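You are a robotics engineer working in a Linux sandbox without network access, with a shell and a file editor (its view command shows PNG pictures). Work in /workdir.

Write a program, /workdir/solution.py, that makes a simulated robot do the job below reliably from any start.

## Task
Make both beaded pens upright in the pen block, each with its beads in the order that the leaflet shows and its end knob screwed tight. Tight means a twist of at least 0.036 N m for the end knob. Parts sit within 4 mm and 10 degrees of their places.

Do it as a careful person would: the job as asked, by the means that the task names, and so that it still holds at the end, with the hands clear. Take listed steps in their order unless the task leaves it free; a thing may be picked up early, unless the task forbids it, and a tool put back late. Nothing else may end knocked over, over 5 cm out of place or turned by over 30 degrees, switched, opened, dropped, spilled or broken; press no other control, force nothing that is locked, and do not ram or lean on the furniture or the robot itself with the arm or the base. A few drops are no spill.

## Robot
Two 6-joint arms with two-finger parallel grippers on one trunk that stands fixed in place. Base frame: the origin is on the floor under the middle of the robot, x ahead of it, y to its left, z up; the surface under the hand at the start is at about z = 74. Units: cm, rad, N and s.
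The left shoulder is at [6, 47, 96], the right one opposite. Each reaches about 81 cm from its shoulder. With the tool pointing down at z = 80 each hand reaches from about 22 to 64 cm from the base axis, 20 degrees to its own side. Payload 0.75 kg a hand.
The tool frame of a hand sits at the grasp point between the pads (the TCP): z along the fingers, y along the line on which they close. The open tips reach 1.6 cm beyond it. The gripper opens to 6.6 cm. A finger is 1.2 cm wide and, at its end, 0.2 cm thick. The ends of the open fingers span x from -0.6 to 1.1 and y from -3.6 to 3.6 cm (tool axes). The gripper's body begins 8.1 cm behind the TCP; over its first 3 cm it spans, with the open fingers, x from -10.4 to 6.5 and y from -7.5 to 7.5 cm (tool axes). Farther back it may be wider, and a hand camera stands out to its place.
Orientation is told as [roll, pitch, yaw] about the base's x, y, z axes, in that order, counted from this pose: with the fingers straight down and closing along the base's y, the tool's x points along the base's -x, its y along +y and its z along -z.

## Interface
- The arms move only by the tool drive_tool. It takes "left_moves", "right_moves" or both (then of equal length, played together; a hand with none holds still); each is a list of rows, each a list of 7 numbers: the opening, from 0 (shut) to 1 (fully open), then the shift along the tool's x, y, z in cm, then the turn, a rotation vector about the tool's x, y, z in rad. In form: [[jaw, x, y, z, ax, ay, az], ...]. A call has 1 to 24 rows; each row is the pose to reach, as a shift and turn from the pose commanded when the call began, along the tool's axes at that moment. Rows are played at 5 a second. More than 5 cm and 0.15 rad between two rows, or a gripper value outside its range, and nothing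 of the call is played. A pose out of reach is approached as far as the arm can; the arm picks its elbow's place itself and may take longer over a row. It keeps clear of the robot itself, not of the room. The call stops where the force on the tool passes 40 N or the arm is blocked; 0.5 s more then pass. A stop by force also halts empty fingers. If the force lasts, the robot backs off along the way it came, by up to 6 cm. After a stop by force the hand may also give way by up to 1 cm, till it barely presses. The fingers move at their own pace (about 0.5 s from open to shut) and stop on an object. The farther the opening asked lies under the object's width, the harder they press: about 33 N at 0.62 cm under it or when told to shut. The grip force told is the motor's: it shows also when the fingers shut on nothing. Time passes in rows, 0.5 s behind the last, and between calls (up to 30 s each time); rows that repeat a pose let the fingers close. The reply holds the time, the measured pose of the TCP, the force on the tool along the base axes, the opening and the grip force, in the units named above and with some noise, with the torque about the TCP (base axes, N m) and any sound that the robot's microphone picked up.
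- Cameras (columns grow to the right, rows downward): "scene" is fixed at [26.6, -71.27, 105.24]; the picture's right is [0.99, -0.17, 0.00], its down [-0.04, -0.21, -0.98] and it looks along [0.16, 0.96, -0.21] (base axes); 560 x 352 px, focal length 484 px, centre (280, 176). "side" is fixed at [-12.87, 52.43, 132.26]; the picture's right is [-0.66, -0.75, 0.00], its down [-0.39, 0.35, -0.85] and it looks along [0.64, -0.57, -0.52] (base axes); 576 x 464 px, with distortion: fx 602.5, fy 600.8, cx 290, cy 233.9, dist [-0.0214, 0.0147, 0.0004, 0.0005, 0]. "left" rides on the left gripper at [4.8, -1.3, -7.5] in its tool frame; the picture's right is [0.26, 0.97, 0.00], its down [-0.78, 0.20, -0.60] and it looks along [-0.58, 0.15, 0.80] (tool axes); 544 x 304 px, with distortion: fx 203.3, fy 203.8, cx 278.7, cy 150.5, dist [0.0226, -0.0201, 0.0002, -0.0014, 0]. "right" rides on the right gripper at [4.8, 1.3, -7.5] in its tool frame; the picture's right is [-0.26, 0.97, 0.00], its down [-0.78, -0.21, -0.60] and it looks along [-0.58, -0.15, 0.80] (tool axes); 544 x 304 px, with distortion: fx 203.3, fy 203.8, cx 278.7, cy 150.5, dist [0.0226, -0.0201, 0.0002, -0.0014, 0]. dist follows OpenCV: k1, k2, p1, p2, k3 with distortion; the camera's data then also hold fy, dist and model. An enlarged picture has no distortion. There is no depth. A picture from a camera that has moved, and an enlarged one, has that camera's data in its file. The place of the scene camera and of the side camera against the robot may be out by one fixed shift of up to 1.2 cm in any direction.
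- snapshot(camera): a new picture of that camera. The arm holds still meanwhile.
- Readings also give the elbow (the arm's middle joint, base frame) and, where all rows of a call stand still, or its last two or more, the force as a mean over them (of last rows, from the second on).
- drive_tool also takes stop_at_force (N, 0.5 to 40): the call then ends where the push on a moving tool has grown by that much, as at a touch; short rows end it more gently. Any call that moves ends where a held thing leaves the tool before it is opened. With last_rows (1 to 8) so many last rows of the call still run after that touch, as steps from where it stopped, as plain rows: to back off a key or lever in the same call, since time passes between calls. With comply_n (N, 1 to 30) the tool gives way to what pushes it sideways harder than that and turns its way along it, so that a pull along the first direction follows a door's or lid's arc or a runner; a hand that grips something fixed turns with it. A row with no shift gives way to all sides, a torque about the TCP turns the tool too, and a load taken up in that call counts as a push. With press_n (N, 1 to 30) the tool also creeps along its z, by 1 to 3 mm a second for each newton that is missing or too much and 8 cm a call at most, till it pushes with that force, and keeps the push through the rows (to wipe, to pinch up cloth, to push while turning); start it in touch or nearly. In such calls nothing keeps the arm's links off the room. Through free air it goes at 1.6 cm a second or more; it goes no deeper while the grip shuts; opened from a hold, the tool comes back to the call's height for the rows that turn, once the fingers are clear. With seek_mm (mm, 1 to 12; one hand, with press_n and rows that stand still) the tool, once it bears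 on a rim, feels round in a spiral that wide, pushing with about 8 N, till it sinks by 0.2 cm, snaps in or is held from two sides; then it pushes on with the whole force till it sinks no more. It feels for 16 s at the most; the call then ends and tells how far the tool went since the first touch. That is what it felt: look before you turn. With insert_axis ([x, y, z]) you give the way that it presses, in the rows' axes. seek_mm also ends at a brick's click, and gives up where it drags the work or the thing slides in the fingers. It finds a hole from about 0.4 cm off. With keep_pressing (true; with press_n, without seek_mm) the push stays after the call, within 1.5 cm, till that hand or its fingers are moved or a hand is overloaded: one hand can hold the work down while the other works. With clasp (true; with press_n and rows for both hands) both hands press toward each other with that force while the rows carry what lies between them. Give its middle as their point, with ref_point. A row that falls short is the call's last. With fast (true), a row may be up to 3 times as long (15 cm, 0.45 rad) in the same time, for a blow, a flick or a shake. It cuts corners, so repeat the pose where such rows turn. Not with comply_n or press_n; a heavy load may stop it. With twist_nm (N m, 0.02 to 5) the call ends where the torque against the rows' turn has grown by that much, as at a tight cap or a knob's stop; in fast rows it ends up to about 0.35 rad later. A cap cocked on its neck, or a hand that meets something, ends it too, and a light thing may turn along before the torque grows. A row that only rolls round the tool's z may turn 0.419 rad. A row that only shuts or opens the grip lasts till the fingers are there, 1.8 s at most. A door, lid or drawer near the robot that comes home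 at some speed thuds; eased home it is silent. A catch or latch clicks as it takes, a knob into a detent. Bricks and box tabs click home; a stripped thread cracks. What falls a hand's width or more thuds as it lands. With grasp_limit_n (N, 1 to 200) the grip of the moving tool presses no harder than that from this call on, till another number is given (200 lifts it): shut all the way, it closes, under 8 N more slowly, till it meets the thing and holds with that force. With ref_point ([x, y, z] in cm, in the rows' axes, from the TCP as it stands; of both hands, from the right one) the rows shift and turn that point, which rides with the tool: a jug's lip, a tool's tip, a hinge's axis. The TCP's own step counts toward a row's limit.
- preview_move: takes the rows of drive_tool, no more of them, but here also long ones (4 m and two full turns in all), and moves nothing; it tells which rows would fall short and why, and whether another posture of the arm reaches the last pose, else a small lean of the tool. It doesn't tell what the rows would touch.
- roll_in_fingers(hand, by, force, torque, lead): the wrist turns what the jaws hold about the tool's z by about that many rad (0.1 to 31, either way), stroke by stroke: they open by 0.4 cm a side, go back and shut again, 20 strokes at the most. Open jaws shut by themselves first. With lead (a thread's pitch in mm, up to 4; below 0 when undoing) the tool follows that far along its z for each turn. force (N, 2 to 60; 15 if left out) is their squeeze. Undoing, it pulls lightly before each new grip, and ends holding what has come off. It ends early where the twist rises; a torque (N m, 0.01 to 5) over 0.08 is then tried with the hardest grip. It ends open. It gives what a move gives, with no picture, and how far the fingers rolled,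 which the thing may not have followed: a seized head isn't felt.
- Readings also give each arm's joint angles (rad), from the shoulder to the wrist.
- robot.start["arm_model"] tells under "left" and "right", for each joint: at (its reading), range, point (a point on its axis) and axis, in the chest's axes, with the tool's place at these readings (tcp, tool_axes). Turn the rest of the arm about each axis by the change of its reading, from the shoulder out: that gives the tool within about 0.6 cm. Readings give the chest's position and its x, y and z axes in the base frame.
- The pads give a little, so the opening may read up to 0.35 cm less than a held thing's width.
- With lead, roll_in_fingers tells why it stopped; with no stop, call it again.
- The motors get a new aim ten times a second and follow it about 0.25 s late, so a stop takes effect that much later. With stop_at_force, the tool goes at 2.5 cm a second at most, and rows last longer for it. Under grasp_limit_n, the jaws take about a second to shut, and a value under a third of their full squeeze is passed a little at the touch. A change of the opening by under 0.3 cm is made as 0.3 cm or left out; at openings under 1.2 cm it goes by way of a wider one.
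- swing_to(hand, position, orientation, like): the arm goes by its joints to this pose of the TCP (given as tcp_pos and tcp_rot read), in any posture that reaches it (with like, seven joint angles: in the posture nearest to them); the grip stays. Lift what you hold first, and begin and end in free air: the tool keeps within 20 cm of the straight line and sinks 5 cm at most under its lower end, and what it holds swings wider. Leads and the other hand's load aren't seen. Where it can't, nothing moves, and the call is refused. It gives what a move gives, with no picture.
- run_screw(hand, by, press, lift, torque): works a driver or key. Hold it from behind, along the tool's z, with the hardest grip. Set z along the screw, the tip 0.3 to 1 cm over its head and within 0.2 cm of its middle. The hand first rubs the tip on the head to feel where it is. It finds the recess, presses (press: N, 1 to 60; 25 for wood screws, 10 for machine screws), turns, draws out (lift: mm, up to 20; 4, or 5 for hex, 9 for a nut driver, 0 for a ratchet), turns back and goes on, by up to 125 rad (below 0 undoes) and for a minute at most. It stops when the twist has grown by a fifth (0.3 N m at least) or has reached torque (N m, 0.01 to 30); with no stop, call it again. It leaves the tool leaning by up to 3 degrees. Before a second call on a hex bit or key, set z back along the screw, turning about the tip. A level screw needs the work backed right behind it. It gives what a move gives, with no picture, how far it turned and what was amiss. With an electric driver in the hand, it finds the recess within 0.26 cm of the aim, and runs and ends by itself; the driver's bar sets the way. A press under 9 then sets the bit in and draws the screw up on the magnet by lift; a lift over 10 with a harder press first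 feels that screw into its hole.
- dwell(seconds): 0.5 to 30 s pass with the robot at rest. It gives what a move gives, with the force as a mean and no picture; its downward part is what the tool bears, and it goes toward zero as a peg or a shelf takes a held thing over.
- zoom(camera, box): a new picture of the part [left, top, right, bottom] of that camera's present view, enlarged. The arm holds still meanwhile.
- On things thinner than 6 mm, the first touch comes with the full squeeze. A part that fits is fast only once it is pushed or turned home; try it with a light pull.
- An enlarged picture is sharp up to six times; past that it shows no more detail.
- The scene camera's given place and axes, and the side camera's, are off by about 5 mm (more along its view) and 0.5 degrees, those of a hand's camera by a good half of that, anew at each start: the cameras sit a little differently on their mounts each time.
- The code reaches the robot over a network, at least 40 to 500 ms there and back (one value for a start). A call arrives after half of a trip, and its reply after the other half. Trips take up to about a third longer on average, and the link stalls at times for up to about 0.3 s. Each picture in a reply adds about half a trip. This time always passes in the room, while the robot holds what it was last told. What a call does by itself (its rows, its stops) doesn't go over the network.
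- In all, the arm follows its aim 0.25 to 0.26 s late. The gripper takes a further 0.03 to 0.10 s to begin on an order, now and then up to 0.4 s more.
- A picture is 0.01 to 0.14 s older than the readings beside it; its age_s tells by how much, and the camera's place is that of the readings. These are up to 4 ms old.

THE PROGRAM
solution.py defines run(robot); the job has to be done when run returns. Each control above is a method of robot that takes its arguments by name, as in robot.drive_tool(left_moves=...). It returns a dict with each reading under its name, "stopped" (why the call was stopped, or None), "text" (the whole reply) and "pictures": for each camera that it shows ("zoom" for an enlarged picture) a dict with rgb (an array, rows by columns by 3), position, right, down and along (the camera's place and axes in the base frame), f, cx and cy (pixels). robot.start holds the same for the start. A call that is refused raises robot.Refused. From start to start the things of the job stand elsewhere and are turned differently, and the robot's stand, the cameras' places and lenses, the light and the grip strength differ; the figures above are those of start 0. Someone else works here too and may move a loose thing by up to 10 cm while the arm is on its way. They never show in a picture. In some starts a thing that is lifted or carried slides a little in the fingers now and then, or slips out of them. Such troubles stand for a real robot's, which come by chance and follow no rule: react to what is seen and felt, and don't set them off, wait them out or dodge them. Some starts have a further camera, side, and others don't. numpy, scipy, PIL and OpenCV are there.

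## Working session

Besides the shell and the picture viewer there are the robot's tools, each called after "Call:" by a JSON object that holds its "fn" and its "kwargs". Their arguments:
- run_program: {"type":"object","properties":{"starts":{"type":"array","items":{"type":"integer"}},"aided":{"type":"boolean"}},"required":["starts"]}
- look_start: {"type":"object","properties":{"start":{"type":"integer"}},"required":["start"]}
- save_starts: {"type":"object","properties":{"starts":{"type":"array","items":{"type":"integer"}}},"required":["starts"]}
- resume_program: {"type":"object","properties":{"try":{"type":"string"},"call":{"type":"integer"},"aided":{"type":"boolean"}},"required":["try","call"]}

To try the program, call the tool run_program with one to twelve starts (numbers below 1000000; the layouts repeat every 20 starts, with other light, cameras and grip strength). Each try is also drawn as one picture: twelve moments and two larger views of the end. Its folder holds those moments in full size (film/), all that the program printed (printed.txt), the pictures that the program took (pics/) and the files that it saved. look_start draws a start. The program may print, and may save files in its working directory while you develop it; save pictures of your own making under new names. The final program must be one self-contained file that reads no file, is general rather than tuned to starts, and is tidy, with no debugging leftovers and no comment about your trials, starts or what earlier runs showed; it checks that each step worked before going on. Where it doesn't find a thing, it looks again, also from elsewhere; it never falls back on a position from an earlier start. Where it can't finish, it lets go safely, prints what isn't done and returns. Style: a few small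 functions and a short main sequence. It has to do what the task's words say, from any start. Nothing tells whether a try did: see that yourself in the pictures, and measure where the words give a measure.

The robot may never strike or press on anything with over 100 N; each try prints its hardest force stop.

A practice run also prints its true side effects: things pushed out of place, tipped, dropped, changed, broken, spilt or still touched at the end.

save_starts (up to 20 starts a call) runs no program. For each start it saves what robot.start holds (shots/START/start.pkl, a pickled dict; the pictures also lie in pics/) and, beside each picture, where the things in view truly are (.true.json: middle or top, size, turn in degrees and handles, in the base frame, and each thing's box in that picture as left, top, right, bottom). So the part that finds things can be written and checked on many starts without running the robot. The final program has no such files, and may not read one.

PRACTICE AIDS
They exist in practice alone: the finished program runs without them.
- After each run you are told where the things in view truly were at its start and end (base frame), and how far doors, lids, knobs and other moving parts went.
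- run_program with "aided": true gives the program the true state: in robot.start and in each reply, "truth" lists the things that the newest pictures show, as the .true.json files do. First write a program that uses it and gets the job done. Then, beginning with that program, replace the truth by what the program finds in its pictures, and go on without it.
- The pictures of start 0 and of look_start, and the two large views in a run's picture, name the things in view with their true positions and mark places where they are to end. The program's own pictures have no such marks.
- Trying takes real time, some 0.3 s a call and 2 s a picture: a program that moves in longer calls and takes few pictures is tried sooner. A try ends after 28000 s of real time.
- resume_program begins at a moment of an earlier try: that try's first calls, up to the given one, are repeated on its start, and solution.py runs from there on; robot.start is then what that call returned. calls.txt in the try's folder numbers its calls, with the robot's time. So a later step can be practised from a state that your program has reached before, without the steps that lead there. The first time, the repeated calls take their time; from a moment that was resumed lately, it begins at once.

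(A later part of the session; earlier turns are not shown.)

```bash
cd /workdir; cat dev/plan.py
```

```text
# ---------------------------------------------------------------- the things of the job

# The beads of each pen from the barrel up, as the leaflet shows them.
LEAFLET = {'pink': ['purple', 'gold', 'white', 'green', 'red'], 'teal': ['yellow', 'blue', 'orange', 'gold', 'pink']}
BLOCK_TOP = TABLE + 3.8
PEN_END, COLLAR, SUNK = 8.15, .38, 3.2      # from a pen's middle to its ends and to its first bead; its depth in a hole
PEN_FOOT = -6.85        # where along a pen its barrel begins


class Thing:
    """A bead or a knob, with its centre, if that is known, and its axes, z along the bore."""

    def __init__(self, name, centre=None, axes=np.eye(3), last=None):
        self.name, self.centre, self.axes = name, centre, axes
        self.last, self.missed = last, ()       # where it last surely was; where it has since been sought in vain

    def __str__(self):
        return 'knob' if self.name == 'knob' else f'{self.name} bead'

    def shape(self):
        return BEADS[self.name]

    def is_at(self, centre, axes):
        self.centre, self.axes, self.last, self.missed = centre, axes, centre.copy(), ()

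    def point(self, z):
        return self.centre + z * self.axes[:, 2]

    def bottom(self):
        return self.centre[2] - (HALF if self.axes[2, 2] > .97 else RADIUS)[self.name]

    def pieces(self):
        """The corners of its convex pieces, in its own frame."""
        return [BEADS[self.name][0][0]]

    def footprint(self, margin=0.0):
        """How high it stands at each place of the table; 0 where it is not."""
        heights = np.zeros(CELLS.shape[:2], np.float32)
        for corners in sorted((self.centre + c @ self.axes.T for c in self.pieces()), key=lambda c: c[:, 2].max()):
            outline = cv2.convexHull(np.stack(cell(corners)[::-1], 1).astype(np.int32))
            cv2.fillConvexPoly(heights, outline, corners[:, 2].max())
        return cv2.dilate(heights, disc(margin))


class Block(Thing):
    """The pen block, with its centre on its top and x along its holes."""

    def pieces(self):
        return [lattice([-7, 7], [-3.3, 3.3], [-3.8, 0])]

    def hole(self, pen):
        return self.centre + (4 if pen.name == 'pink' else -4) * self.axes[:, 0]

    def stand(self, pen):
        """The centre of a pen that stands upright in its hole."""
        return self.hole(pen) + (PEN_END - SUNK) * UP

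    def finished(self, pens):
        """Some pens as they will stand in it."""
        return [Pen(pen.name, self.stand(pen), beads=LEAFLET[pen.name]) for pen in pens]

    def drawn(self, pen, shift):
        """The block after the hole of a pen has been shifted, which the rest follows like a trailer."""
        hole = self.hole(pen)
        back = unit(self.centre - hole)
        trail = unit(10.5 * back - shift)
        return Block(self.name, hole + shift + 4 * trail, about(2, bearing(trail) - bearing(back)) @ self.axes)


class Pen(Thing):
    """A pen, with z toward the end of its rod."""

    def __init__(self, name, centre=None, axes=np.eye(3), beads=()):
        super().__init__(name, centre, axes)
        self.beads = list(beads)
        self.standing = self.has_lain = self.capped = self.closed = False

    def __str__(self):
        return f'{self.name} pen'

    def shape(self):
        low = SUNK - PEN_END if self.standing else PEN_FOOT
        barrel = [(lathe([(.56, a), (.56, b)], 16), self.name, weight, 0)
                  for a, b, weight in ((low, -.1, 1), (low, low + 1, .5), (-1.1, -.1, .5))]
        return barrel + [(lathe([(.15, .6), (.15, 3)], 12), None, .3, 0)] * (not self.beads)

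    def seat(self, count):
        """How far along the pen the bead of some number sits."""
        return COLLAR + 2 * sum(HALF[name] for name in LEAFLET[self.name][:count]) + HALF[LEAFLET[self.name][count]]

    def stack(self):
        """The shapes of the beads on it."""
        return [(BEADS[name][0][0] + self.seat(k) * UP, name, 1, 0) for k, name in enumerate(self.beads)]

    def bare(self):
        """How much of its rod the beads leave free."""
        return PEN_END - COLLAR - 2 * sum(HALF[name] for name in self.beads)

    def whole(self):
        rod = lathe([(.15, PEN_END - self.bare()), (.15, PEN_END)], 12)
        return self.shape() + self.stack() + [(rod, None, self.bare() / 4, 0)]

    def end(self):
        """The shape of the free end of its rod, about the tip; with the last bead, once little of the rod is left."""
        rod = [(lathe([(.15, -min(self.bare(), length)), (.15, -.2), (.065, 0)], 12), None, 1, 0)
               for length in (2.5, .45)]
        last = [(corners - PEN_END * UP, *looks) for corners, *looks in self.stack()[4:]]
        return rod + [(lathe([(.065, 0)], 12), None, .6, 1)] + last

    def pieces(self):
        shaft = [lathe([(.6 if z < 0 else .3, z + dz) for dz in (0, 1.63)], 8) for z in np.arange(-5, 5) * 1.63]
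        return shaft + [piece[0] for piece in self.stack()] + [KNOB[0][0] + 8.5 * UP] * self.capped


# ---------------------------------------------------------------- room to move

def hand_balls(opening):
    """Balls that fill a hand: x, y, z and radius in the tool's frame."""
    depth, across, side = lattice(np.arange(0, 8.6, .6), np.linspace(0, 1, 5), [-1, 1]).T
    flare = np.minimum(depth, 7.2)
    radius = .125 + .16 * flare
    low, high = -.2 - .4 * flare + radius, .85 + .36 * flare - radius
    fingers = [low + across * (high - low), side * (opening / 2 + radius), 1.58 - depth, radius - .1 * (depth < 2)]
    body, camera = lattice([-1.5, 1.5], np.linspace(-6, 6, 7), [-9.6], [2]), lattice([4.8], [-1.3, 1.3], [-8.5], [2])
    motor, wrist = lattice([-5, -8.4], [-.8, .8], [-10], [2.7]), lattice([0], [0], [-13, -16, -19, -22], [4.2])
    return np.vstack([np.stack(fingers, 1), body, camera, motor, wrist])


def arm_balls(arm, q, opening, loaded):
    """The centres of balls that fill a hand, its load and its forearm in many postures, and their radii."""
    balls = hand_balls(opening)
    for corners in arm.held.pieces() if loaded and arm.held else ():
        middle = corners.mean(0)
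        balls = np.vstack([balls, (*arm.hold[0] + arm.hold[1] @ middle, .85 * norm(corners - middle, axis=1).max())])
    place, axes = arm.pose(q)
    hand, wrist = place[:, None] + balls[:, :3] @ axes.transpose(0, 2, 1), place - arm.links[2] * axes[..., 2]
    forearm = wrist[:, None] + np.linspace(.2, 1, 5)[:, None] * (arm.elbow(q) - wrist)[:, None]
    return np.hstack([hand, forearm]), np.append(balls[:, 3], [4.5] * 5)


class Room:
    """The free space above a map of heights."""
    RINGS = np.array([0, .2, .4, .8, 1.4, 2.2, 3.2, 4.4, 6, 8])

    def __init__(self, heights):
        layers = [heights - np.float32(.2)]
        for step in np.diff(self.RINGS):
            layers.append(cv2.dilate(layers[-1], disc(step)))
        self.layers = np.dstack(layers)
        self.reaches = np.r_[0, (self.RINGS[1:] + self.RINGS[:-1]) / 2].astype(np.float32)

    def distance(self, points):
        above = points[..., 2:].astype(np.float32) - self.layers[cell(points)]
        return np.where(above[..., 0] < 0, above[..., 0], np.hypot(self.reaches, np.maximum(above, 0)).min(-1))

    def tightness(self, arm, q, opening, margin=.35, loaded=False):
        """For many postures: 0 where the arm has room to spare, 1 where it touches something or may spill beads."""
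        points, radii = arm_balls(arm, q, opening, loaded)
        wanted = margin + np.clip(.15 * (norm(points[0] - arm.pose(q[0])[0], axis=1) - 1.5), 0, 1.6)
        tight = (1 - (self.distance(points) - radii) / wanted).max(1).clip(0)
        if loaded and isinstance(arm.held, Pen) and arm.held.beads and not arm.held.capped:
            return np.maximum(tight, (np.arccos(.999 * arm.carried(q)[1][:, 2, 2]) / 1.65) ** 1.5)
        return tight

    def cost(self, arm, places, axes, opening, **options):
        """How awkward or tight it is to put the tool at many poses; endless where it cannot be done."""
        q = arm.joints_for(places, axes)
        cost, good = np.full(len(q), np.inf), np.isfinite(q[:, 0])
        if good.any():
            tight = self.tightness(arm, q[good], opening, **options)
            cost[good] = np.where(tight < 1, arm.strain(q[good]) + 5 * tight ** 2, np.inf)
        return cost


def travel(room, arm, goal, rest=1):
    """Moves an arm to some joint readings, by way of raised poses where the direct way is not clear."""
    def ways_out(q):
        place, axes = arm.pose(q)
        inward = unit((arm.shoulder - place) * [1, 1, 0])
        vias = arm.joints_for(place + lattice([0, 5, 11, 18], [0, 8]) @ [UP, inward], axes)
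        return np.vstack([q, vias[1:][np.isfinite(vias[1:, 0])]])

    def legs(starts, ends):
        path = starts[:, None, None] + np.linspace(0, 1, 17)[:, None] * (ends[None] - starts[:, None])[:, :, None]
        tight = room.tightness(arm, path.reshape(-1, 6), arm.span, 2.5, True).reshape(path.shape[:3])
        length = norm(np.diff(arm.pose(path)[0], axis=2), axis=3).sum(2)
        length += 5 * np.abs(path[:, :, -1] - path[:, :, 0]).max(2)
        fine = 1000 * (tight.max(2) - limit).clip(0) + 1e4 * (tight.max(2) > max(limit, 1))
        return length * (1 + 15 * (tight ** 2).mean(2)) + fine

    limit = max(.6, room.tightness(arm, np.array([arm.q, goal]), arm.span, 2.5, True).max() + .03)
    outs, ins = ways_out(arm.q), ways_out(goal)
    total = legs(outs[:1], outs).T + legs(outs, ins) + legs(ins, ins[:1]).T
    i, j = np.unravel_index(total.argmin(), total.shape)
    if not total[i, j] < 1e4:
        raise Trouble(f'the {arm.name} arm has no clear way')
    arm.follow([outs[i]] * 2 * int(i > 0) + [ins[j]] * 2 * int(j > 0) + [goal], rest=rest)


HEADINGS = np.arange(36) * np.pi / 18


def attitudes(headings, leans):
    return attitude(*lattice(headings, leans).T)


def alike(rays, others):
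    """How little some lines of sight add to others: most if they run together, least if they cross from above."""
    apart = np.arccos((rays @ others.T).clip(-1, 1))
    return 12 * (.75 - apart).clip(0) ** 2 + 2 * np.cos(bearing(rays)[:, None] - bearing(others)) ** 2


def peek(room, arm, point, radius, slope, others=()):
    """An enlarged picture of a point from a clear place, some way off the vertical and apart from other places."""
    axes = np.tile(attitudes(HEADINGS, np.arange(-.3, 1.3, .15)), (2, 1, 1))
    back = np.repeat([0, 6], len(axes) // 2) + 4.5 + 1.5 * radius
    in_view = np.stack([3.7 - .25 * back, np.full(len(back), -3 * arm.side), back], 1)
    places = point - np.einsum('nij,nj->ni', axes, in_view)
    q, rays = arm.joints_for(places, axes), unit(places + axes @ arm.mount[0] - point)
    sight = room.distance(point + np.arange(2.5, 12)[:, None] * rays[:, None]).min(1)
    cost = room.cost(arm, places, axes, arm.span, margin=2, loaded=True) + .3 * np.nan_to_num(np.abs(q - arm.q).max(1))
    cost += .15 * back + 4 * (np.arccos(rays[:, 2]) - slope) ** 2 + 15 * (1.1 - sight).clip(0)
    if len(others):
        cost += alike(rays, unit(np.array(others) - point)).sum(1)
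    elif np.isfinite(cost).any():
        cost += .9 * (alike(rays, rays) + cost).min(1)
    if not np.isfinite(cost.min()):
        raise Trouble(f'the {arm.name} arm cannot look at {point.round(1)}')
    travel(room, arm, q[cost.argmin()], rest=3)
    return arm.look(point, radius)


# ---------------------------------------------------------------- the bench

# x, y (toward the arm's own side), z, heading (toward the other side), lean
LOOKOUTS = [(30, 16, 104, .0, .0), (30, 22, 98, -.7, .1), (40, 22, 104, -.3, -.15), (45, 20, 93, .3, .55),
            (42, 14, 104, 1.3, .0), (42, 6, 92, .9, .5), (36, 2, 100, .1, .25), (34, -4, 94, .7, .6),
            (28, 0, 104, .9, .1), (27, 6, 92, -.2, .3), (27, 14, 90, .8, .75), (24, 14, 102, .4, -.1)]
PARK = (24, 36, 104, .3, 0)
LOOSE = 'purple green red blue pink orange yellow gold gold white knob knob'.split()      # the plainest to see first


class Bench:
    """The two arms and what stands on the table."""

    def __init__(self, robot):
        self.arms = []
        self.arms += [Arm(robot, name, self.arms) for name in ('left', 'right')]
        self.holder = None      # the arm that holds a pen still for the other
        self.home = None        # the block as it stood before it was drawn aside
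        self.block, self.pens = Block('block'), [Pen(name) for name in LEAFLET]
        self.loose = [Thing(name) for name in LOOSE]
        self.tall = np.where(CELLS[..., 0] < 17.4, 84.5, TABLE).astype(np.float32)      # at first, the robot's own body
        self.fixed = self.tall
        self.mat, self.front, self.surveys, self.calibrated = None, None, 0, False

    def things(self, without=()):
        """The things whose places are known and that are in no hand."""
        absent = [*without, *(arm.held for arm in self.arms)]
        return [t for t in (self.block, *self.pens, *self.loose) if t.centre is not None and t not in absent]

    def room(self, without=(), more=()):
        maps = [self.fixed] + [thing.footprint() for thing in [*self.things(without), *more]]
        if self.holder:
            maps.append(np.zeros_like(self.fixed))
            points, radii = arm_balls(self.holder, self.holder.q[None], self.holder.width, True)
            for point, radius in sorted(zip(points[0], radii), key=lambda b: b[0][2] + b[1]):
                cv2.circle(maps[-1], [int(i) for i in cell(point)[::-1]], int(radius / CELL), point[2] + radius, -1)
        return Room(np.maximum.reduce(maps))

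    def next_part(self, pen):
        name = (LEAFLET[pen.name] + ['knob'])[len(pen.beads)]
        return next(part for part in self.loose if part.name == name)

    def pose_of(self, pen):
        """The centre and the axes of a pen that is held still or stands in the block."""
        return self.holder.carried() if self.holder and self.holder.held is pen else (self.block.stand(pen), np.eye(3))

    def on_pen(self, pen, height):
        centre, axes = self.pose_of(pen)
        return centre + height * axes[:, 2]

    def move_block(self, centre):
        self.block.centre = centre
        for pen in self.pens:
            if pen.standing:
                pen.centre, pen.axes = self.block.stand(pen), np.eye(3)

    def nearest(self, point):
        return self.arms[int(point[1] < 0)]

    def lookout(self, arm, x, y, z, heading, lean):
        return arm.joints_for(np.array([x, arm.side * y, z], float), attitude(-arm.side * heading, lean))

    def park(self, *arms):
        for arm in arms:
            if np.abs(arm.q - self.lookout(arm, *PARK)).max() > .1:
                travel(self.room(), arm, self.lookout(arm, *PARK))

    def use(self, arm):
        """Gets the other arm out of the way, unless it holds a pen for this one."""
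        self.park(*(other for other in self.arms if other not in (arm, self.holder)))
        return arm

    def two_looks(self, arm, point, radius, slope):
        """Enlarged pictures of a point from two sides."""
        room = self.room()
        first = peek(room, self.use(arm), point, radius, slope)
        return [first, peek(room, arm, point, radius, slope, [first.place])]

    def survey(self):
        """Pictures of the table from all the lookouts that are clear, which lie a little elsewhere each time."""
        views, room, (ahead, aside) = [], self.room(), 3 * np.sin(self.surveys * np.array([1, 2]))
        self.surveys += 1
        for arm, (x, y, z, heading, lean) in itertools.product(self.arms, LOOKOUTS):
            for q in (self.lookout(arm, x + ahead, y + aside, z + lift, heading, lean) for lift in (0, 8)):
                if np.isfinite(q[0]) and room.tightness(arm, q[None], arm.span, 2.5, True)[0] < .3:
                    travel(room, self.use(arm), q, rest=3)
                    views.append(arm.look())
                    break
        return views

    def look_around(self):
        """Finds the things of the job that are in no hand, and maps all else; gives the pictures."""
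        views = self.survey()
        if not self.calibrated:
            points = calibrate(self.arms, views)
            self.tall, self.calibrated = np.maximum(self.tall, slopes(points[points[:, 2] > TABLE + 4.5])), True
            self.find_mat(views)
        self.take_stock(views)
        return views

    def take_stock(self, views):
        self.find_block(views)
        for part in self.loose:
            part.centre, part.axes = None, np.eye(3)
        held = [arm.held for arm in self.arms]
        for pen in self.pens:
            if pen not in held:
                self.find_pen(views, pen)
        for part in self.loose:
            if part not in held:
                part.centre = next(iter(self.find_loose(views, part)), None)
                part.last = part.centre if part.last is None else part.last
        self.map_rest(views)

    def find_mat(self, views):
        ground = np.log(mosaic(views, TABLE) + 10)
        tint = ground[..., ::2] - ground[..., 1:2]
        middle = (slice(*np.searchsorted(XS, [32, 60])), slice(*np.searchsorted(YS, [-10, 20])))
        self.mat = (np.abs(tint - np.median(tint[middle], (0, 1))).max(2) < .06).astype(np.float32)
        self.front = XS[np.argmax(self.mat[:, middle[1]].mean(1) > .6)]

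    def find_block(self, views):
        """Keeps what is known of the block from close up, unless it has been moved."""
        score, centre, axes = find_oblong(coloured(views, 'white', BLOCK_TOP - .1), 14, 6.6, (-4, 4))
        if score < .3:
            raise Trouble('the pen block is not to be seen')
        before = self.block.axes[:, 0] if any(pen.standing for pen in self.pens) else (0, 1, 0)
        self.block.axes = axes @ about(2, np.pi * (axes[:, 0] @ before < 0))
        moved = self.block.centre is None or norm(centre - self.block.centre[:2]) > .5
        self.move_block(np.append(centre, BLOCK_TOP) if moved else self.block.centre)

    def find_pen(self, views, pen):
        """Finds the barrel of a lying pen, either way round; if there is none, the pen is looked for in its hole."""
        slim = {z: cv2.morphologyEx(coloured(views, pen.name, z), cv2.MORPH_TOPHAT, disc(1.2))
                for z in (TABLE + 2.2, TABLE + .8)}
        score, barrel, axes, z = max(((*find_oblong(slim[z], 6.7, 1.0), z) for z in slim), key=lambda f: f[0])
        pen.standing = bool(score < .5)
        pen.axes = np.eye(3) if pen.standing else axes @ about(2, np.pi * (axes[0, 0] < 0)) @ about(1, -np.pi / 2)
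        pen.centre = self.block.stand(pen) if pen.standing else np.append(barrel, z) + 3.5 * pen.axes[:, 2]

    def find_loose(self, views, part):
        """The likeliest places of a bead or a knob, away from all other things."""
        taken = sum(thing.footprint(.7) for thing in self.things([part, self.block]))
        free = (taken == 0) & (XS[:, None] > self.front) & (self.tall < TABLE + 3)
        heights = (1.2, 2.1) if part.name == 'knob' else (.9, 1.9)
        levels = [(TABLE + z, free & (self.block.footprint(.3) == 0)) for z in heights]
        if part.name not in ('white', 'knob'):
            levels.append((BLOCK_TOP + .9, free & (self.block.footprint() > 0)))
        found = find_spots(views, part.name, levels, self.mat)
        if part.last is not None and part.last[2] < BOARD + 2 and free[cell(part.last)]:
            found.append((.2, part.last))       # the block may hide it there from most lookouts
        return [spot for _, spot in sorted(found, key=lambda f: -f[0] - self.odds(part, f[1]))]

    def odds(self, part, spot):
        """What speaks for a spot: that such a part was near it last, and has not been looked for there in vain."""
        twins = [twin for twin in self.loose if twin.name == part.name and twin.last is not None]
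        away = min((norm((spot - twin.last)[:2]) for twin in twins), default=np.inf)
        return .35 * np.exp(-(away / 15) ** 2) - .3 * sum(norm((spot - place)[:2]) < 2 for place in part.missed)

    def map_rest(self, views):
        """Maps the heights of the bead board with its pegs, and of whatever else stands up from the table."""
        wood = coloured(views, 'wood', BOARD)
        _, centre, axes = find_oblong(wood, 25, 10.4)
        local = np.abs((CELLS - centre) @ axes[:2, :2])
        pegs = np.min([norm(local - (along, 2.6), axis=2) for along in (0, 5, 10)], 0) < .25
        known = sum(thing.footprint(4 if thing in self.pens else 2) for thing in self.things()) > 0
        known |= (local < (14, 6.7)).all(2) | (XS[:, None] < self.front + 1.5)
        wooden = (local < (12.5, 5.2)).all(2) | (cv2.erode(wood, disc(.4)) > .6) & (XS[:, None] > self.front)
        heights = self.tall, np.where(known, TABLE, carve(views)), np.where(wooden, BOARD + .9 * pegs, TABLE)
        self.fixed = np.maximum.reduce(heights).astype(np.float32)
```

```bash
cd /workdir; cat dev/core.py
```

```text
"""Builds two beaded pens upright in the pen block.

The hands' cameras survey the table, which also calibrates the arms. Both pens are stood in the block and the beads
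are threaded in the leaflet's order. Then one hand holds each pen while the other screws its knob tight.
The main sequence is build(), near the end. Lengths are in cm, angles in rad, forces in N.
"""
import contextlib
import functools
import itertools

import cv2
import numpy as np
from numpy.linalg import norm
from scipy.spatial.transform import Rotation

UP = np.array([0.0, 0.0, 1.0])


class Trouble(Exception):
    """A step did not work."""


class Stopped(Trouble):
    """The robot ended a move early."""


class Slipped(Stopped):
    """What a hand held has left it."""


def first(choice, what):
    if not len(choice):
        raise Trouble(f'there is no {what}')
    return choice[0]


# ---------------------------------------------------------------- geometry

def unit(v):
    return v / norm(v, axis=-1, keepdims=True)


def turn(vector):
    return Rotation.from_rotvec(vector).as_matrix()


def turn_of(matrix):
    return Rotation.from_matrix(matrix).as_rotvec()


def about(axis, angle):
    """The turn about x, y or z (0, 1, 2) by one angle or by many."""
    i, j = (axis + 1) % 3, (axis + 2) % 3
    c, s, m = np.cos(angle), np.sin(angle), np.zeros(np.shape(angle) + (3, 3))
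    m[..., axis, axis], m[..., i, i], m[..., j, j], m[..., j, i], m[..., i, j] = 1, c, c, s, -s
    return m


def righting(direction):
    """The least turn that makes a direction point up."""
    axis = np.cross(direction, UP) + [1e-9, 0, 0]
    return turn(unit(axis) * np.arccos(np.clip(direction[..., 2:], -1, 1)))


def bearing(v):
    return np.arctan2(v[..., 1], v[..., 0])


def wrap(a):
    return (a + np.pi) % (2 * np.pi) - np.pi


def lattice(*axes):
    """All combinations of some values, one to a row."""
    return np.stack(np.meshgrid(*axes, indexing='ij'), -1).reshape(-1, len(axes))


def attitude(heading, lean):
    """Tool axes with the fingers leaning from straight down toward a heading."""
    return about(2, heading) @ about(1, np.pi - lean)


def crossing(origins, rays):
    """The point nearest to some rays."""
    across = np.eye(3) - rays[:, :, None] * rays[:, None, :]
    return np.linalg.solve(across.sum(0) + 1e-9 * np.eye(3), np.einsum('nij,nj->i', across, origins))


# ---------------------------------------------------------------- one arm

class Arm:
    """An arm that is steered by the true pose of its tool.

    Its errors are 6 joint offsets, the base's tilt (2) and shift (3), the camera's turn (3) and
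    shift (3) on its mount, and the sag of three joints under gravity.
    """
    ERROR_SIZE = np.array([.015, .01, .01, .05, .05, .05] + [.005] * 2 + [.3] * 3
                          + [.004] * 3 + [.3] * 3 + [.002] * 3)
    PLAY = np.array([.0025, .014, .005, .003, .003, .002])     # half of each joint's dead band, rad

    def __init__(self, robot, name, pair):
        self.robot, self.name, self.pair, self.side = robot, name, pair, 1 if name == 'left' else -1
        model = robot.start['arm_model'][name]
        self.signs = np.array([-self.side, 1, 1, -self.side, 1, -self.side])
        points, chest = np.array(model['point']), np.array(robot.start['chest position'])
        self.shoulder = points[1] + chest
        self.links = norm(np.diff([points[1], points[3], points[5], model['tcp']], axis=0), axis=1)
        upper = points[3] - points[1]
        self.crank = np.arctan2(norm(upper[:2]), upper[2]) - model['at'][1]
        self.limits = np.delete(model['range'], 2, 0)
        self.errors = np.zeros(len(self.ERROR_SIZE))
        self.q = np.delete(model['at'], 2) * self.signs
        self.aim = self.q.copy()
        self.sag = np.zeros(6)
        self.opening = 6.6
        self.reply = robot.start
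        self.held, self.hold = None, None       # the thing in the hand; its centre and axes in the tool's frame
        place, axes = self.read_pose(self.q)
        self.picture = robot.start['pictures'][name]
        self.mount = np.array([4.82, -1.275 * self.side, -7.46]), axes.T @ camera_axes(self.picture)
        self.camera_shift = self.picture['position'] - place - axes @ self.mount[0]

    def elbow(self, q):
        return self.shoulder + self.links[0] * (about(2, q[..., 0]) @ about(1, q[..., 1] + self.crank))[..., 2]

    def read_pose(self, q):
        """The tool's place and axes as the robot reads them at joint angles q."""
        fore = about(2, q[..., 0]) @ about(1, q[..., 1] + q[..., 2])
        axes = fore @ about(2, q[..., 3]) @ about(1, q[..., 4]) @ about(2, q[..., 5])
        return self.elbow(q) + self.links[1] * fore[..., 2] + self.links[2] * axes[..., 2], axes

    def read_joints(self, place, axes):
        """The inverse of read_pose, with a straight elbow where the arm is too short."""
        upper, fore, hand = self.links
        wrist = place - hand * axes[..., 2] - self.shoulder
        far = np.clip(norm(wrist, axis=-1), 15, upper + fore - 1e-6)
        bend = np.arccos((far ** 2 - upper ** 2 - fore ** 2) / (2 * upper * fore))
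        pitch = np.arccos(unit(wrist)[..., 2]) - np.arcsin(fore * np.sin(bend) / far)
        rest = about(1, -pitch - bend) @ about(2, -bearing(wrist)) @ axes
        return np.stack([bearing(wrist), pitch - self.crank, bend + self.crank, bearing(rest[..., 2]),
                         np.arccos(np.clip(rest[..., 2, 2], -1, 1)), np.arctan2(rest[..., 2, 1], -rest[..., 2, 0])], -1)

    def offsets(self, q, errors):
        """How far the joints truly are from their readings."""
        fore, roll, bend = q[..., 1] + q[..., 2], q[..., 3], q[..., 4]
        tool = np.sin(fore) * np.cos(bend) + np.cos(fore) * np.sin(bend) * np.cos(roll)
        wrist = np.cos(fore) * np.sin(bend) + np.sin(fore) * np.cos(bend) * np.cos(roll)
        shoulder = np.sin(q[..., 1] + self.crank) + .6 * np.sin(fore) + .15 * tool
        loads = np.stack([shoulder, np.sin(fore) + .25 * tool, wrist], -1)
        return errors[:6] + (loads * errors[17:]) @ np.eye(6)[[1, 2, 4]]

    def pose(self, q=None, errors=None):
        """The tool's true place and axes."""
        q, errors = self.q if q is None else q, self.errors if errors is None else errors
        place, axes = self.read_pose(q + self.offsets(q, errors))
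        tilt = about(0, errors[6]) @ about(1, errors[7])
        return self.shoulder + errors[8:11] + (place - self.shoulder) @ tilt.T, tilt @ axes

    def camera_pose(self, q, errors=None):
        errors = self.errors if errors is None else errors
        place, axes = self.pose(q, errors)
        return place + axes @ (self.mount[0] + errors[14:17]), axes @ turn(errors[11:14]) @ self.mount[1]

    def joints_for(self, place, axes):
        """The joint readings at which the tool truly has a pose, or many; NaN where there are none."""
        tilt = about(0, self.errors[6]) @ about(1, self.errors[7])
        true = self.read_joints(self.shoulder + (place - self.shoulder - self.errors[8:11]) @ tilt, tilt.T @ axes)
        q = wrap(true - self.offsets(true, self.errors))
        bends = np.minimum(q, true)
        good = (self.leeway(q) > .03) & (bends[..., 2] > self.crank + .15) & (bends[..., 4] > .12)
        return np.where(good[..., None], q, np.nan)

    def reach(self, place, axes):
        q = self.joints_for(place, axes)
        if np.isnan(q).any():
            raise Trouble(f'the {self.name} arm cannot reach {place.round(1)}')
        return q

    def leeway(self, q):
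        return np.minimum(q - self.limits[:, 0], self.limits[:, 1] - q).min(-1)

    def strain(self, q):
        """How awkward postures are: near a joint's end, or with the elbow or the wrist nearly straight."""
        return .02 / self.leeway(q) ** 2 + .1 / (q[..., 2] - self.crank) ** 2 + .1 / q[..., 4] ** 2

    def note(self, reply):
        """Takes the joint angles from a reply, refined by the finer reading of the tool's place."""
        self.reply = reply
        q = np.delete(reply[self.name + '_joint angles'], 2) * self.signs
        place = self.read_pose(q)[0]
        slope = (self.read_pose(q + 1e-4 * np.eye(6))[0] - place).T / 1e-4
        miss = reply[self.name + '_tcp_pos'] - place
        self.q = q + slope.T @ np.linalg.solve(slope @ slope.T + 100 * np.eye(3), miss)

    @property
    def width(self):
        return self.reply[self.name + '_width']

    @property
    def span(self):
        """The widest that the fingers are on their way to the opening asked."""
        return max(self.opening, self.width)

    @property
    def shut(self):
        return self.width < .6

    def play(self, aims, **options):
        """Sends joint aims as rows, in as many calls as it takes."""
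        aims = list(aims)
        while aims:
            place, axes = self.read_pose(self.aim)
            rows = []
            while aims and len(rows) < 24 and not (rows and norm(rows[-1][4:]) > 2.7):
                aim = aims.pop(0)
                goal, goal_axes = self.read_pose(aim)
                row = self.opening / 6.6, *axes.T @ (goal - place), *turn_of(axes.T @ goal_axes)
                rows.append([round(float(v), 5) for v in row])
            try:
                reply = self.robot.drive_tool(**{self.name + '_moves': rows}, **options)
            except self.robot.Refused as refusal:
                raise Trouble(f'the {self.name} arm refused a move: {refusal}') from refusal
            for arm in self.pair:
                arm.note(reply)
            why = reply['stopped']
            self.aim = self.q.copy() if why else aim
            if why:
                slipped = 'left the tool' in why and f'{self.name} hand' in why
                raise (Slipped if slipped else Stopped)(f'the {self.name} arm {why}')

    def steps(self, start, end, pace):
        """Joint aims from start to end, at most pace cm apart at the tool."""
        places, axes = self.read_pose(np.linspace(start, end, 9))
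        shift = norm(np.diff(places, axis=0), axis=1).max()
        angle = norm(turn_of(axes[:-1].transpose(0, 2, 1) @ axes[1:]), axis=1).max()
        count = max(8 * shift / pace, 8 * angle / .13, np.abs(end - start).max() / .2, 1)
        return list(np.linspace(start, end, int(np.ceil(count)) + 1)[1:])

    def follow(self, path, rest=1, pace=4.0, touching=False, **options):
        """Moves through a list of joint readings, leading the joints by their friction and their sag."""
        aims, before = [self.aim], self.q
        for last, q in zip([self.q, *path], path):
            aims += self.steps(aims[-1], q - self.sag + self.PLAY * np.clip((q - last) / .0018, -1, 1) ** 3, pace)
        self.play(aims[1:] + aims[-1:] * rest, **options)
        if not touching:
            self.learn_sag(before if len(path) < 2 else path[-2], .5)

    def learn_sag(self, before, gain):
        """Corrects the joints' sag by where a move from some readings has brought them to rest."""
        lag, moved = self.q - self.aim, self.q - before
        stuck = np.clip(self.sag, lag - self.PLAY, lag + self.PLAY)
        slid = self.sag + gain * (lag + np.sign(moved) * self.PLAY - self.sag)
        self.sag = np.where(np.abs(moved) > .0015, slid, stuck)

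    def line(self, start, end, spacing=1.0):
        """The joint readings along a straight line between two poses."""
        swing = turn_of(start[1].T @ end[1])
        count = int(max(norm(end[0] - start[0]) / spacing, norm(swing) / .08)) + 1
        t = np.arange(1, count + 1)[:, None] / count
        return self.joints_for(start[0] + t * (end[0] - start[0]), start[1] @ turn(t * swing))

    def glide(self, place, axes=None, pace=1.0, short=False, **options):
        """Moves the tool along a straight line, by pace cm a row; with short, only as far as the arm gets."""
        start = self.pose()
        path = self.line(start, (place, start[1] if axes is None else axes), pace)
        reached = np.logical_and.accumulate(np.abs(np.diff([self.q, *path], axis=0)).max(1) < .7)
        if not short and not reached.all():
            raise Trouble(f'the {self.name} arm cannot reach {place.round(1)}')
        if reached.any():
            self.follow(path[reached], **options)

    def miss(self, point, goal):
        """The way from a point of the tool to a goal."""
        place, axes = self.pose()
        return goal - place - axes @ point

    def nudge(self, point, goal):
        """Brings a point of the tool to a near goal, allowing for the joints' dead bands.

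        The commanded pose is shifted and not turned, which the joints follow most smoothly.
        """
        (place, axes), before = self.read_pose(self.aim), self.q
        across = np.linspace(-.6, .6, 25)
        ways = lattice(across, across, [-1.2, -.8, -.4, -.2, 0, .2, .4, .8, 1.2])
        aims = self.read_joints(place + self.miss(point, goal) + ways, axes)
        doubt = np.random.default_rng(0).standard_normal((3, 1, 6)) * .2 * self.PLAY
        middle = aims + self.sag + np.vstack([doubt, -doubt])
        places, tools = self.pose(np.clip(self.q, middle - self.PLAY, middle + self.PLAY))
        cost = (((places + tools @ point - goal) * [1, 1, .3]) ** 2).sum(2).mean(0) + .003 * (ways ** 2).sum(1)
        self.play([aims[cost.argmin()]] * 2)
        self.learn_sag(before, .7)

    def bearing_down(self):
        """The force with which the tool rests on something, from the shoulder's torque less its friction."""
        place, axes = self.pose()
        lever = (place - self.links[2] * axes[:, 2] - self.shoulder) / 100
        torque = np.cross(lever, self.reply[self.name + '_ft_force']) + self.reply[self.name + '_moment']
        return (-torque @ about(2, self.q[0])[:, 1] - 1.8) / norm((place - self.shoulder)[:2] / 100)

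    def sink(self, point, goal, below=0.0, force=3.5, slack=.08):
        """Lowers a point of the tool in short steps to a goal and on below it; tells whether it met no force.

        Just over the goal it lingers while it is off to the side by more than the slack.
        """
        sag, patience = self.sag, 5
        for _ in range(30):
            miss, load = self.miss(point, goal), self.bearing_down()
            if miss[2] > below - .12:
                return True
            if load > force:
                break
            stiction = .1 * np.clip(-2 - load, 0, 3)
            step = min(np.clip(.5 * abs(miss[2]), .22, .55), below - miss[2]) + stiction
            if -.5 < miss[2] < -.08 and norm(miss[:2]) > slack and patience:
                step, patience = .03, patience - 1
            self.nudge(point, goal - (miss[2] + step) * UP)
        self.sag = sag
        return False

    def grip(self, opening, force=200):
        self.opening = opening
        self.play([self.aim], grasp_limit_n=force)

    def roll(self, angle, pace=.4, **options):
        """Turns the last joint alone to some reading; tells whether a rising twist ended that early."""
        angles = np.linspace(self.aim[5], angle, int(abs(angle - self.aim[5]) / pace) + 2)
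        try:
            self.play([np.append(self.aim[:5], a) for a in angles[1:]], **options)
        except Stopped:
            if 'torque grew' not in self.reply['stopped']:
                raise
            return True
        return False

    def take(self, thing, centre, axes):
        """Notes that the hand holds a thing, and where that is."""
        place, tool = self.pose()
        self.held, self.hold = thing, (tool.T @ (centre - place), tool.T @ axes)

    def carried(self, q=None):
        """The centre and the axes of the thing in the hand."""
        place, axes = self.pose(q)
        return place + axes @ self.hold[0], axes @ self.hold[1]

    def release(self, opening):
        self.held.is_at(*self.carried())
        self.held = None
        self.grip(opening)

    def look(self, point=None, radius=None):
        """A picture from the hand's camera: all of it, or enlarged on a ball around a point."""
        if point is None:
            picture = self.robot.snapshot(camera=self.name)['pictures'][self.name]
        else:
            whole = View(self, self.picture, self.q)
            height, width = whole.rgb.shape[:2]
            ball = whole.project(point + radius * np.vstack([whole.axes.T[:2], -whole.axes.T[:2]]))
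            half = max(np.ptp(ball[:, 1]), np.ptp(ball[:, 0]) * height / width, height / 6) / 2
            half = np.array([width / height, 1]) * min(half, height / 2.2)
            middle = np.clip(ball.mean(0), half, [width, height] - half)
            box = [int(round(v)) for v in (*middle - half, *middle + half)]
            picture = self.robot.zoom(camera=self.name, box=box)['pictures']['zoom']
        axes = camera_axes(picture) @ self.mount[1].T
        q = self.read_joints(picture['position'] - self.camera_shift - axes @ self.mount[0], axes)
        return View(self, picture, q if np.abs(q - self.q).max() < .05 else self.q)


# ---------------------------------------------------------------- pictures

def camera_axes(picture):
    u, _, v = np.linalg.svd(np.array([picture['right'], picture['down'], picture['along']]).T)
    return u @ v


class View:
    """A picture from a hand's camera, with the camera's true place and axes."""

    def __init__(self, arm, picture, q):
        self.arm, self.q, self.rgb, self.width = arm, q, picture['rgb'], arm.width
        self.f = picture['f']
        self.matrix = np.diag([self.f, picture.get('fy', self.f), 1.0])
        self.matrix[:2, 2] = picture['cx'] - .5, picture['cy'] - .5
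        self.dist = np.array(picture.get('dist', np.zeros(5)), float)
        self.cache = {}
        self.update()

    def update(self):
        self.place, self.axes = self.arm.camera_pose(self.q)

    def project(self, points):
        local = (np.reshape(points, (-1, 3)) - self.place) @ self.axes
        flat = local[:, :2] / np.maximum(local[:, 2:], 1e-3)
        r2 = np.minimum((flat ** 2).sum(1, keepdims=True), 3.0)
        k1, k2, p1, p2 = self.dist[:4]
        bent = flat * (1 + k1 * r2 + k2 * r2 ** 2 + 2 * np.clip(flat, -2, 2) @ [[p2], [p1]]) + r2 * [p2, p1]
        return bent * np.diag(self.matrix)[:2] + self.matrix[:2, 2]

    def flat(self, pixels):
        return cv2.undistortPoints(np.reshape(pixels, (-1, 1, 2)).astype(float), self.matrix, self.dist)[:, 0]

    def rays(self, pixels):
        flat = self.flat(pixels)
        return unit(np.c_[flat, np.ones(len(flat))] @ self.axes.T)

    def at_height(self, pixels, z):
        rays = self.rays(pixels)
        return self.place + rays * ((z - self.place[2]) / rays[:, 2:])

    def layers(self, colour, step):
        """Log brightness of red, green and blue, and likeness to a colour, blurred to suit a step."""
        key = colour, round(2 * np.log2(step))
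        if key not in self.cache:
            like = likeness(self.rgb, colour) if colour in COLOURS else np.zeros(self.rgb.shape[:2], np.float32)
            stack = np.dstack([np.log(self.rgb.astype(np.float32) + 10), like])
            self.cache[key] = cv2.GaussianBlur(stack, (0, 0), .55 * 2 ** (key[1] / 2))
        return self.cache[key]


# ---------------------------------------------------------------- calibration

def landmarks(view):
    """SIFT points of a picture, away from the black fingers."""
    bright = cv2.morphologyEx((view.rgb.max(2) > 75).astype(np.uint8), cv2.MORPH_CLOSE, np.ones((9, 9)))
    sift = cv2.SIFT_create(1200, contrastThreshold=.02, enable_precise_upscale=True)
    grey = cv2.cvtColor(view.rgb, cv2.COLOR_RGB2GRAY)
    points, marks = sift.detectAndCompute(grey, cv2.erode(bright, np.ones((7, 7))))
    return view.flat([p.pt for p in points]), np.sqrt(marks / marks.sum(1, keepdims=True))


def matches(a, b):
    """The indices of the descriptors in two sets that are each other's clear favourites."""
    kinship = a @ b.T
    best = kinship.argmax(1)
    gaps = np.sqrt(2.00001 - 2 * np.partition(kinship, -2, axis=1)[:, -2:])
    good = np.flatnonzero((kinship.argmax(0)[best] == np.arange(len(a))) & (gaps[:, 1] < .75 * gaps[:, 0]))
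    return good, best[good]


def tracks(views, flats, pairs, slack):
    """Chains the matches that agree with the cameras' poses; gives 3D points and their sightings."""
    rays = [unit(np.c_[f, np.ones(len(f))] @ v.axes.T) for v, f in zip(views, flats)]
    groups = {}
    for (i, j), (a, b) in pairs.items():
        good = np.abs(np.cross(rays[i][a], rays[j][b]) @ unit(views[i].place - views[j].place)) < slack
        for m, n in zip(a[good], b[good]):
            one, two = groups.get((i, m), {i: m}), groups.get((j, n), {j: n})
            if one is not two and not one.keys() & two.keys():
                one.update(two)
                groups.update({key: one for key in one.items()})
    points, sightings = [], []
    for group in {id(g): g for g in groups.values() if len(g) > 2}.values():
        origins, seen = np.array([views[i].place for i in group]), np.array([rays[i][m] for i, m in group.items()])
        point = crossing(origins, seen)
        miss, distance = np.median(norm(unit(point - origins) - seen, axis=1)), norm(point - origins, axis=1).min()
        if miss < slack and 8 < distance < 120:
            sightings += [(i, len(points), *flats[i][m]) for i, m in group.items()]
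            points.append(point)
    return np.array(points), np.array(sightings)


def camera_slopes(arms, view):
    """How a view's camera turns and shifts with each error of each arm."""
    slopes = np.zeros((6, len(arms), len(Arm.ERROR_SIZE)))
    for k, change in enumerate(1e-5 * np.eye(len(Arm.ERROR_SIZE))):
        place, axes = view.arm.camera_pose(view.q, view.arm.errors + change)
        spin = axes @ view.axes.T
        slopes[:, arms.index(view.arm), k] = np.r_[spin[2, 1], spin[0, 2], spin[1, 0], place - view.place] / 1e-5
    return slopes.reshape(6, -1)


def sums(index, values):
    """The sum of the values for each index."""
    total = np.zeros((index.max() + 1, *values.shape[1:]))
    np.add.at(total, index, values)
    return total


def adjust(arms, views, points, sightings, scale):
    """A step of bundle adjustment of the arms' errors and the points; gives the misses in pixels before it."""
    which, point = sightings[:, :2].T.astype(int)
    axes = np.array([view.axes for view in views])[which]
    offset = points[point] - np.array([view.place for view in views])[which]
    local = np.einsum('nji,nj->ni', axes, offset)
    depth, f = np.maximum(local[:, 2:], 1), views[0].f
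    miss = (local[:, :2] / depth - sightings[:, 2:]) * f
    weight = 2 / np.sqrt(1 + (miss ** 2).sum(1, keepdims=True) / scale ** 2)

    by_point = (axes[:, :, :2] - axes[:, :, 2:] * (local[:, :2] / depth)[:, None]).transpose(0, 2, 1)
    by_point = by_point * (f * weight / depth)[..., None]
    by_camera = np.concatenate([np.cross(by_point, offset[:, None]), -by_point], 2)
    by_error = by_camera @ np.array([camera_slopes(arms, view) for view in views])[which]

    own = np.linalg.inv(sums(point, by_point.transpose(0, 2, 1) @ by_point) + 1e-3 * np.eye(3))
    mixed = sums(point, by_point.transpose(0, 2, 1) @ by_error)
    pull = sums(point, np.einsum('nij,ni->nj', by_point, miss * weight))
    prior, errors = np.tile(Arm.ERROR_SIZE, len(arms)) ** -2.0, np.concatenate([arm.errors for arm in arms])
    flat, shared = by_error.reshape(-1, len(prior)), (own @ mixed).reshape(-1, len(prior))
    step = -np.linalg.solve(flat.T @ flat + np.diag(prior) - mixed.reshape(-1, len(prior)).T @ shared,
                            flat.T @ (miss * weight).ravel() + prior * errors - shared.T @ pull.ravel())

    points -= np.einsum('nij,nj->ni', own, pull + mixed @ step)
    for arm, change in zip(arms, step.reshape(len(arms), -1)):
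        arm.errors = arm.errors + change
    for view in views:
        view.update()
    return norm(miss, axis=1)


def calibrate(arms, views):
    """Finds the arms' errors from pictures of the same things taken in many postures; gives the points seen."""
    flats, marks = zip(*map(landmarks, views))
    pairs = {(i, j): matches(marks[i], marks[j]) for i, j in itertools.combinations(range(len(views)), 2)}
    for slack, scales in ((.1, np.geomspace(10, 1, 8)), (.012, np.geomspace(2, .5, 5)), (.005, [.5] * 4)):
        points, sightings = tracks(views, flats, pairs, slack)
        if len(points) < 100:
            raise Trouble('the pictures have too little in common')
        for scale in scales:
            misses = adjust(arms, views, points, sightings, scale)
    if np.median(misses) > 1:
        raise Trouble('the pictures do not agree on where the hands are')
    return points
```

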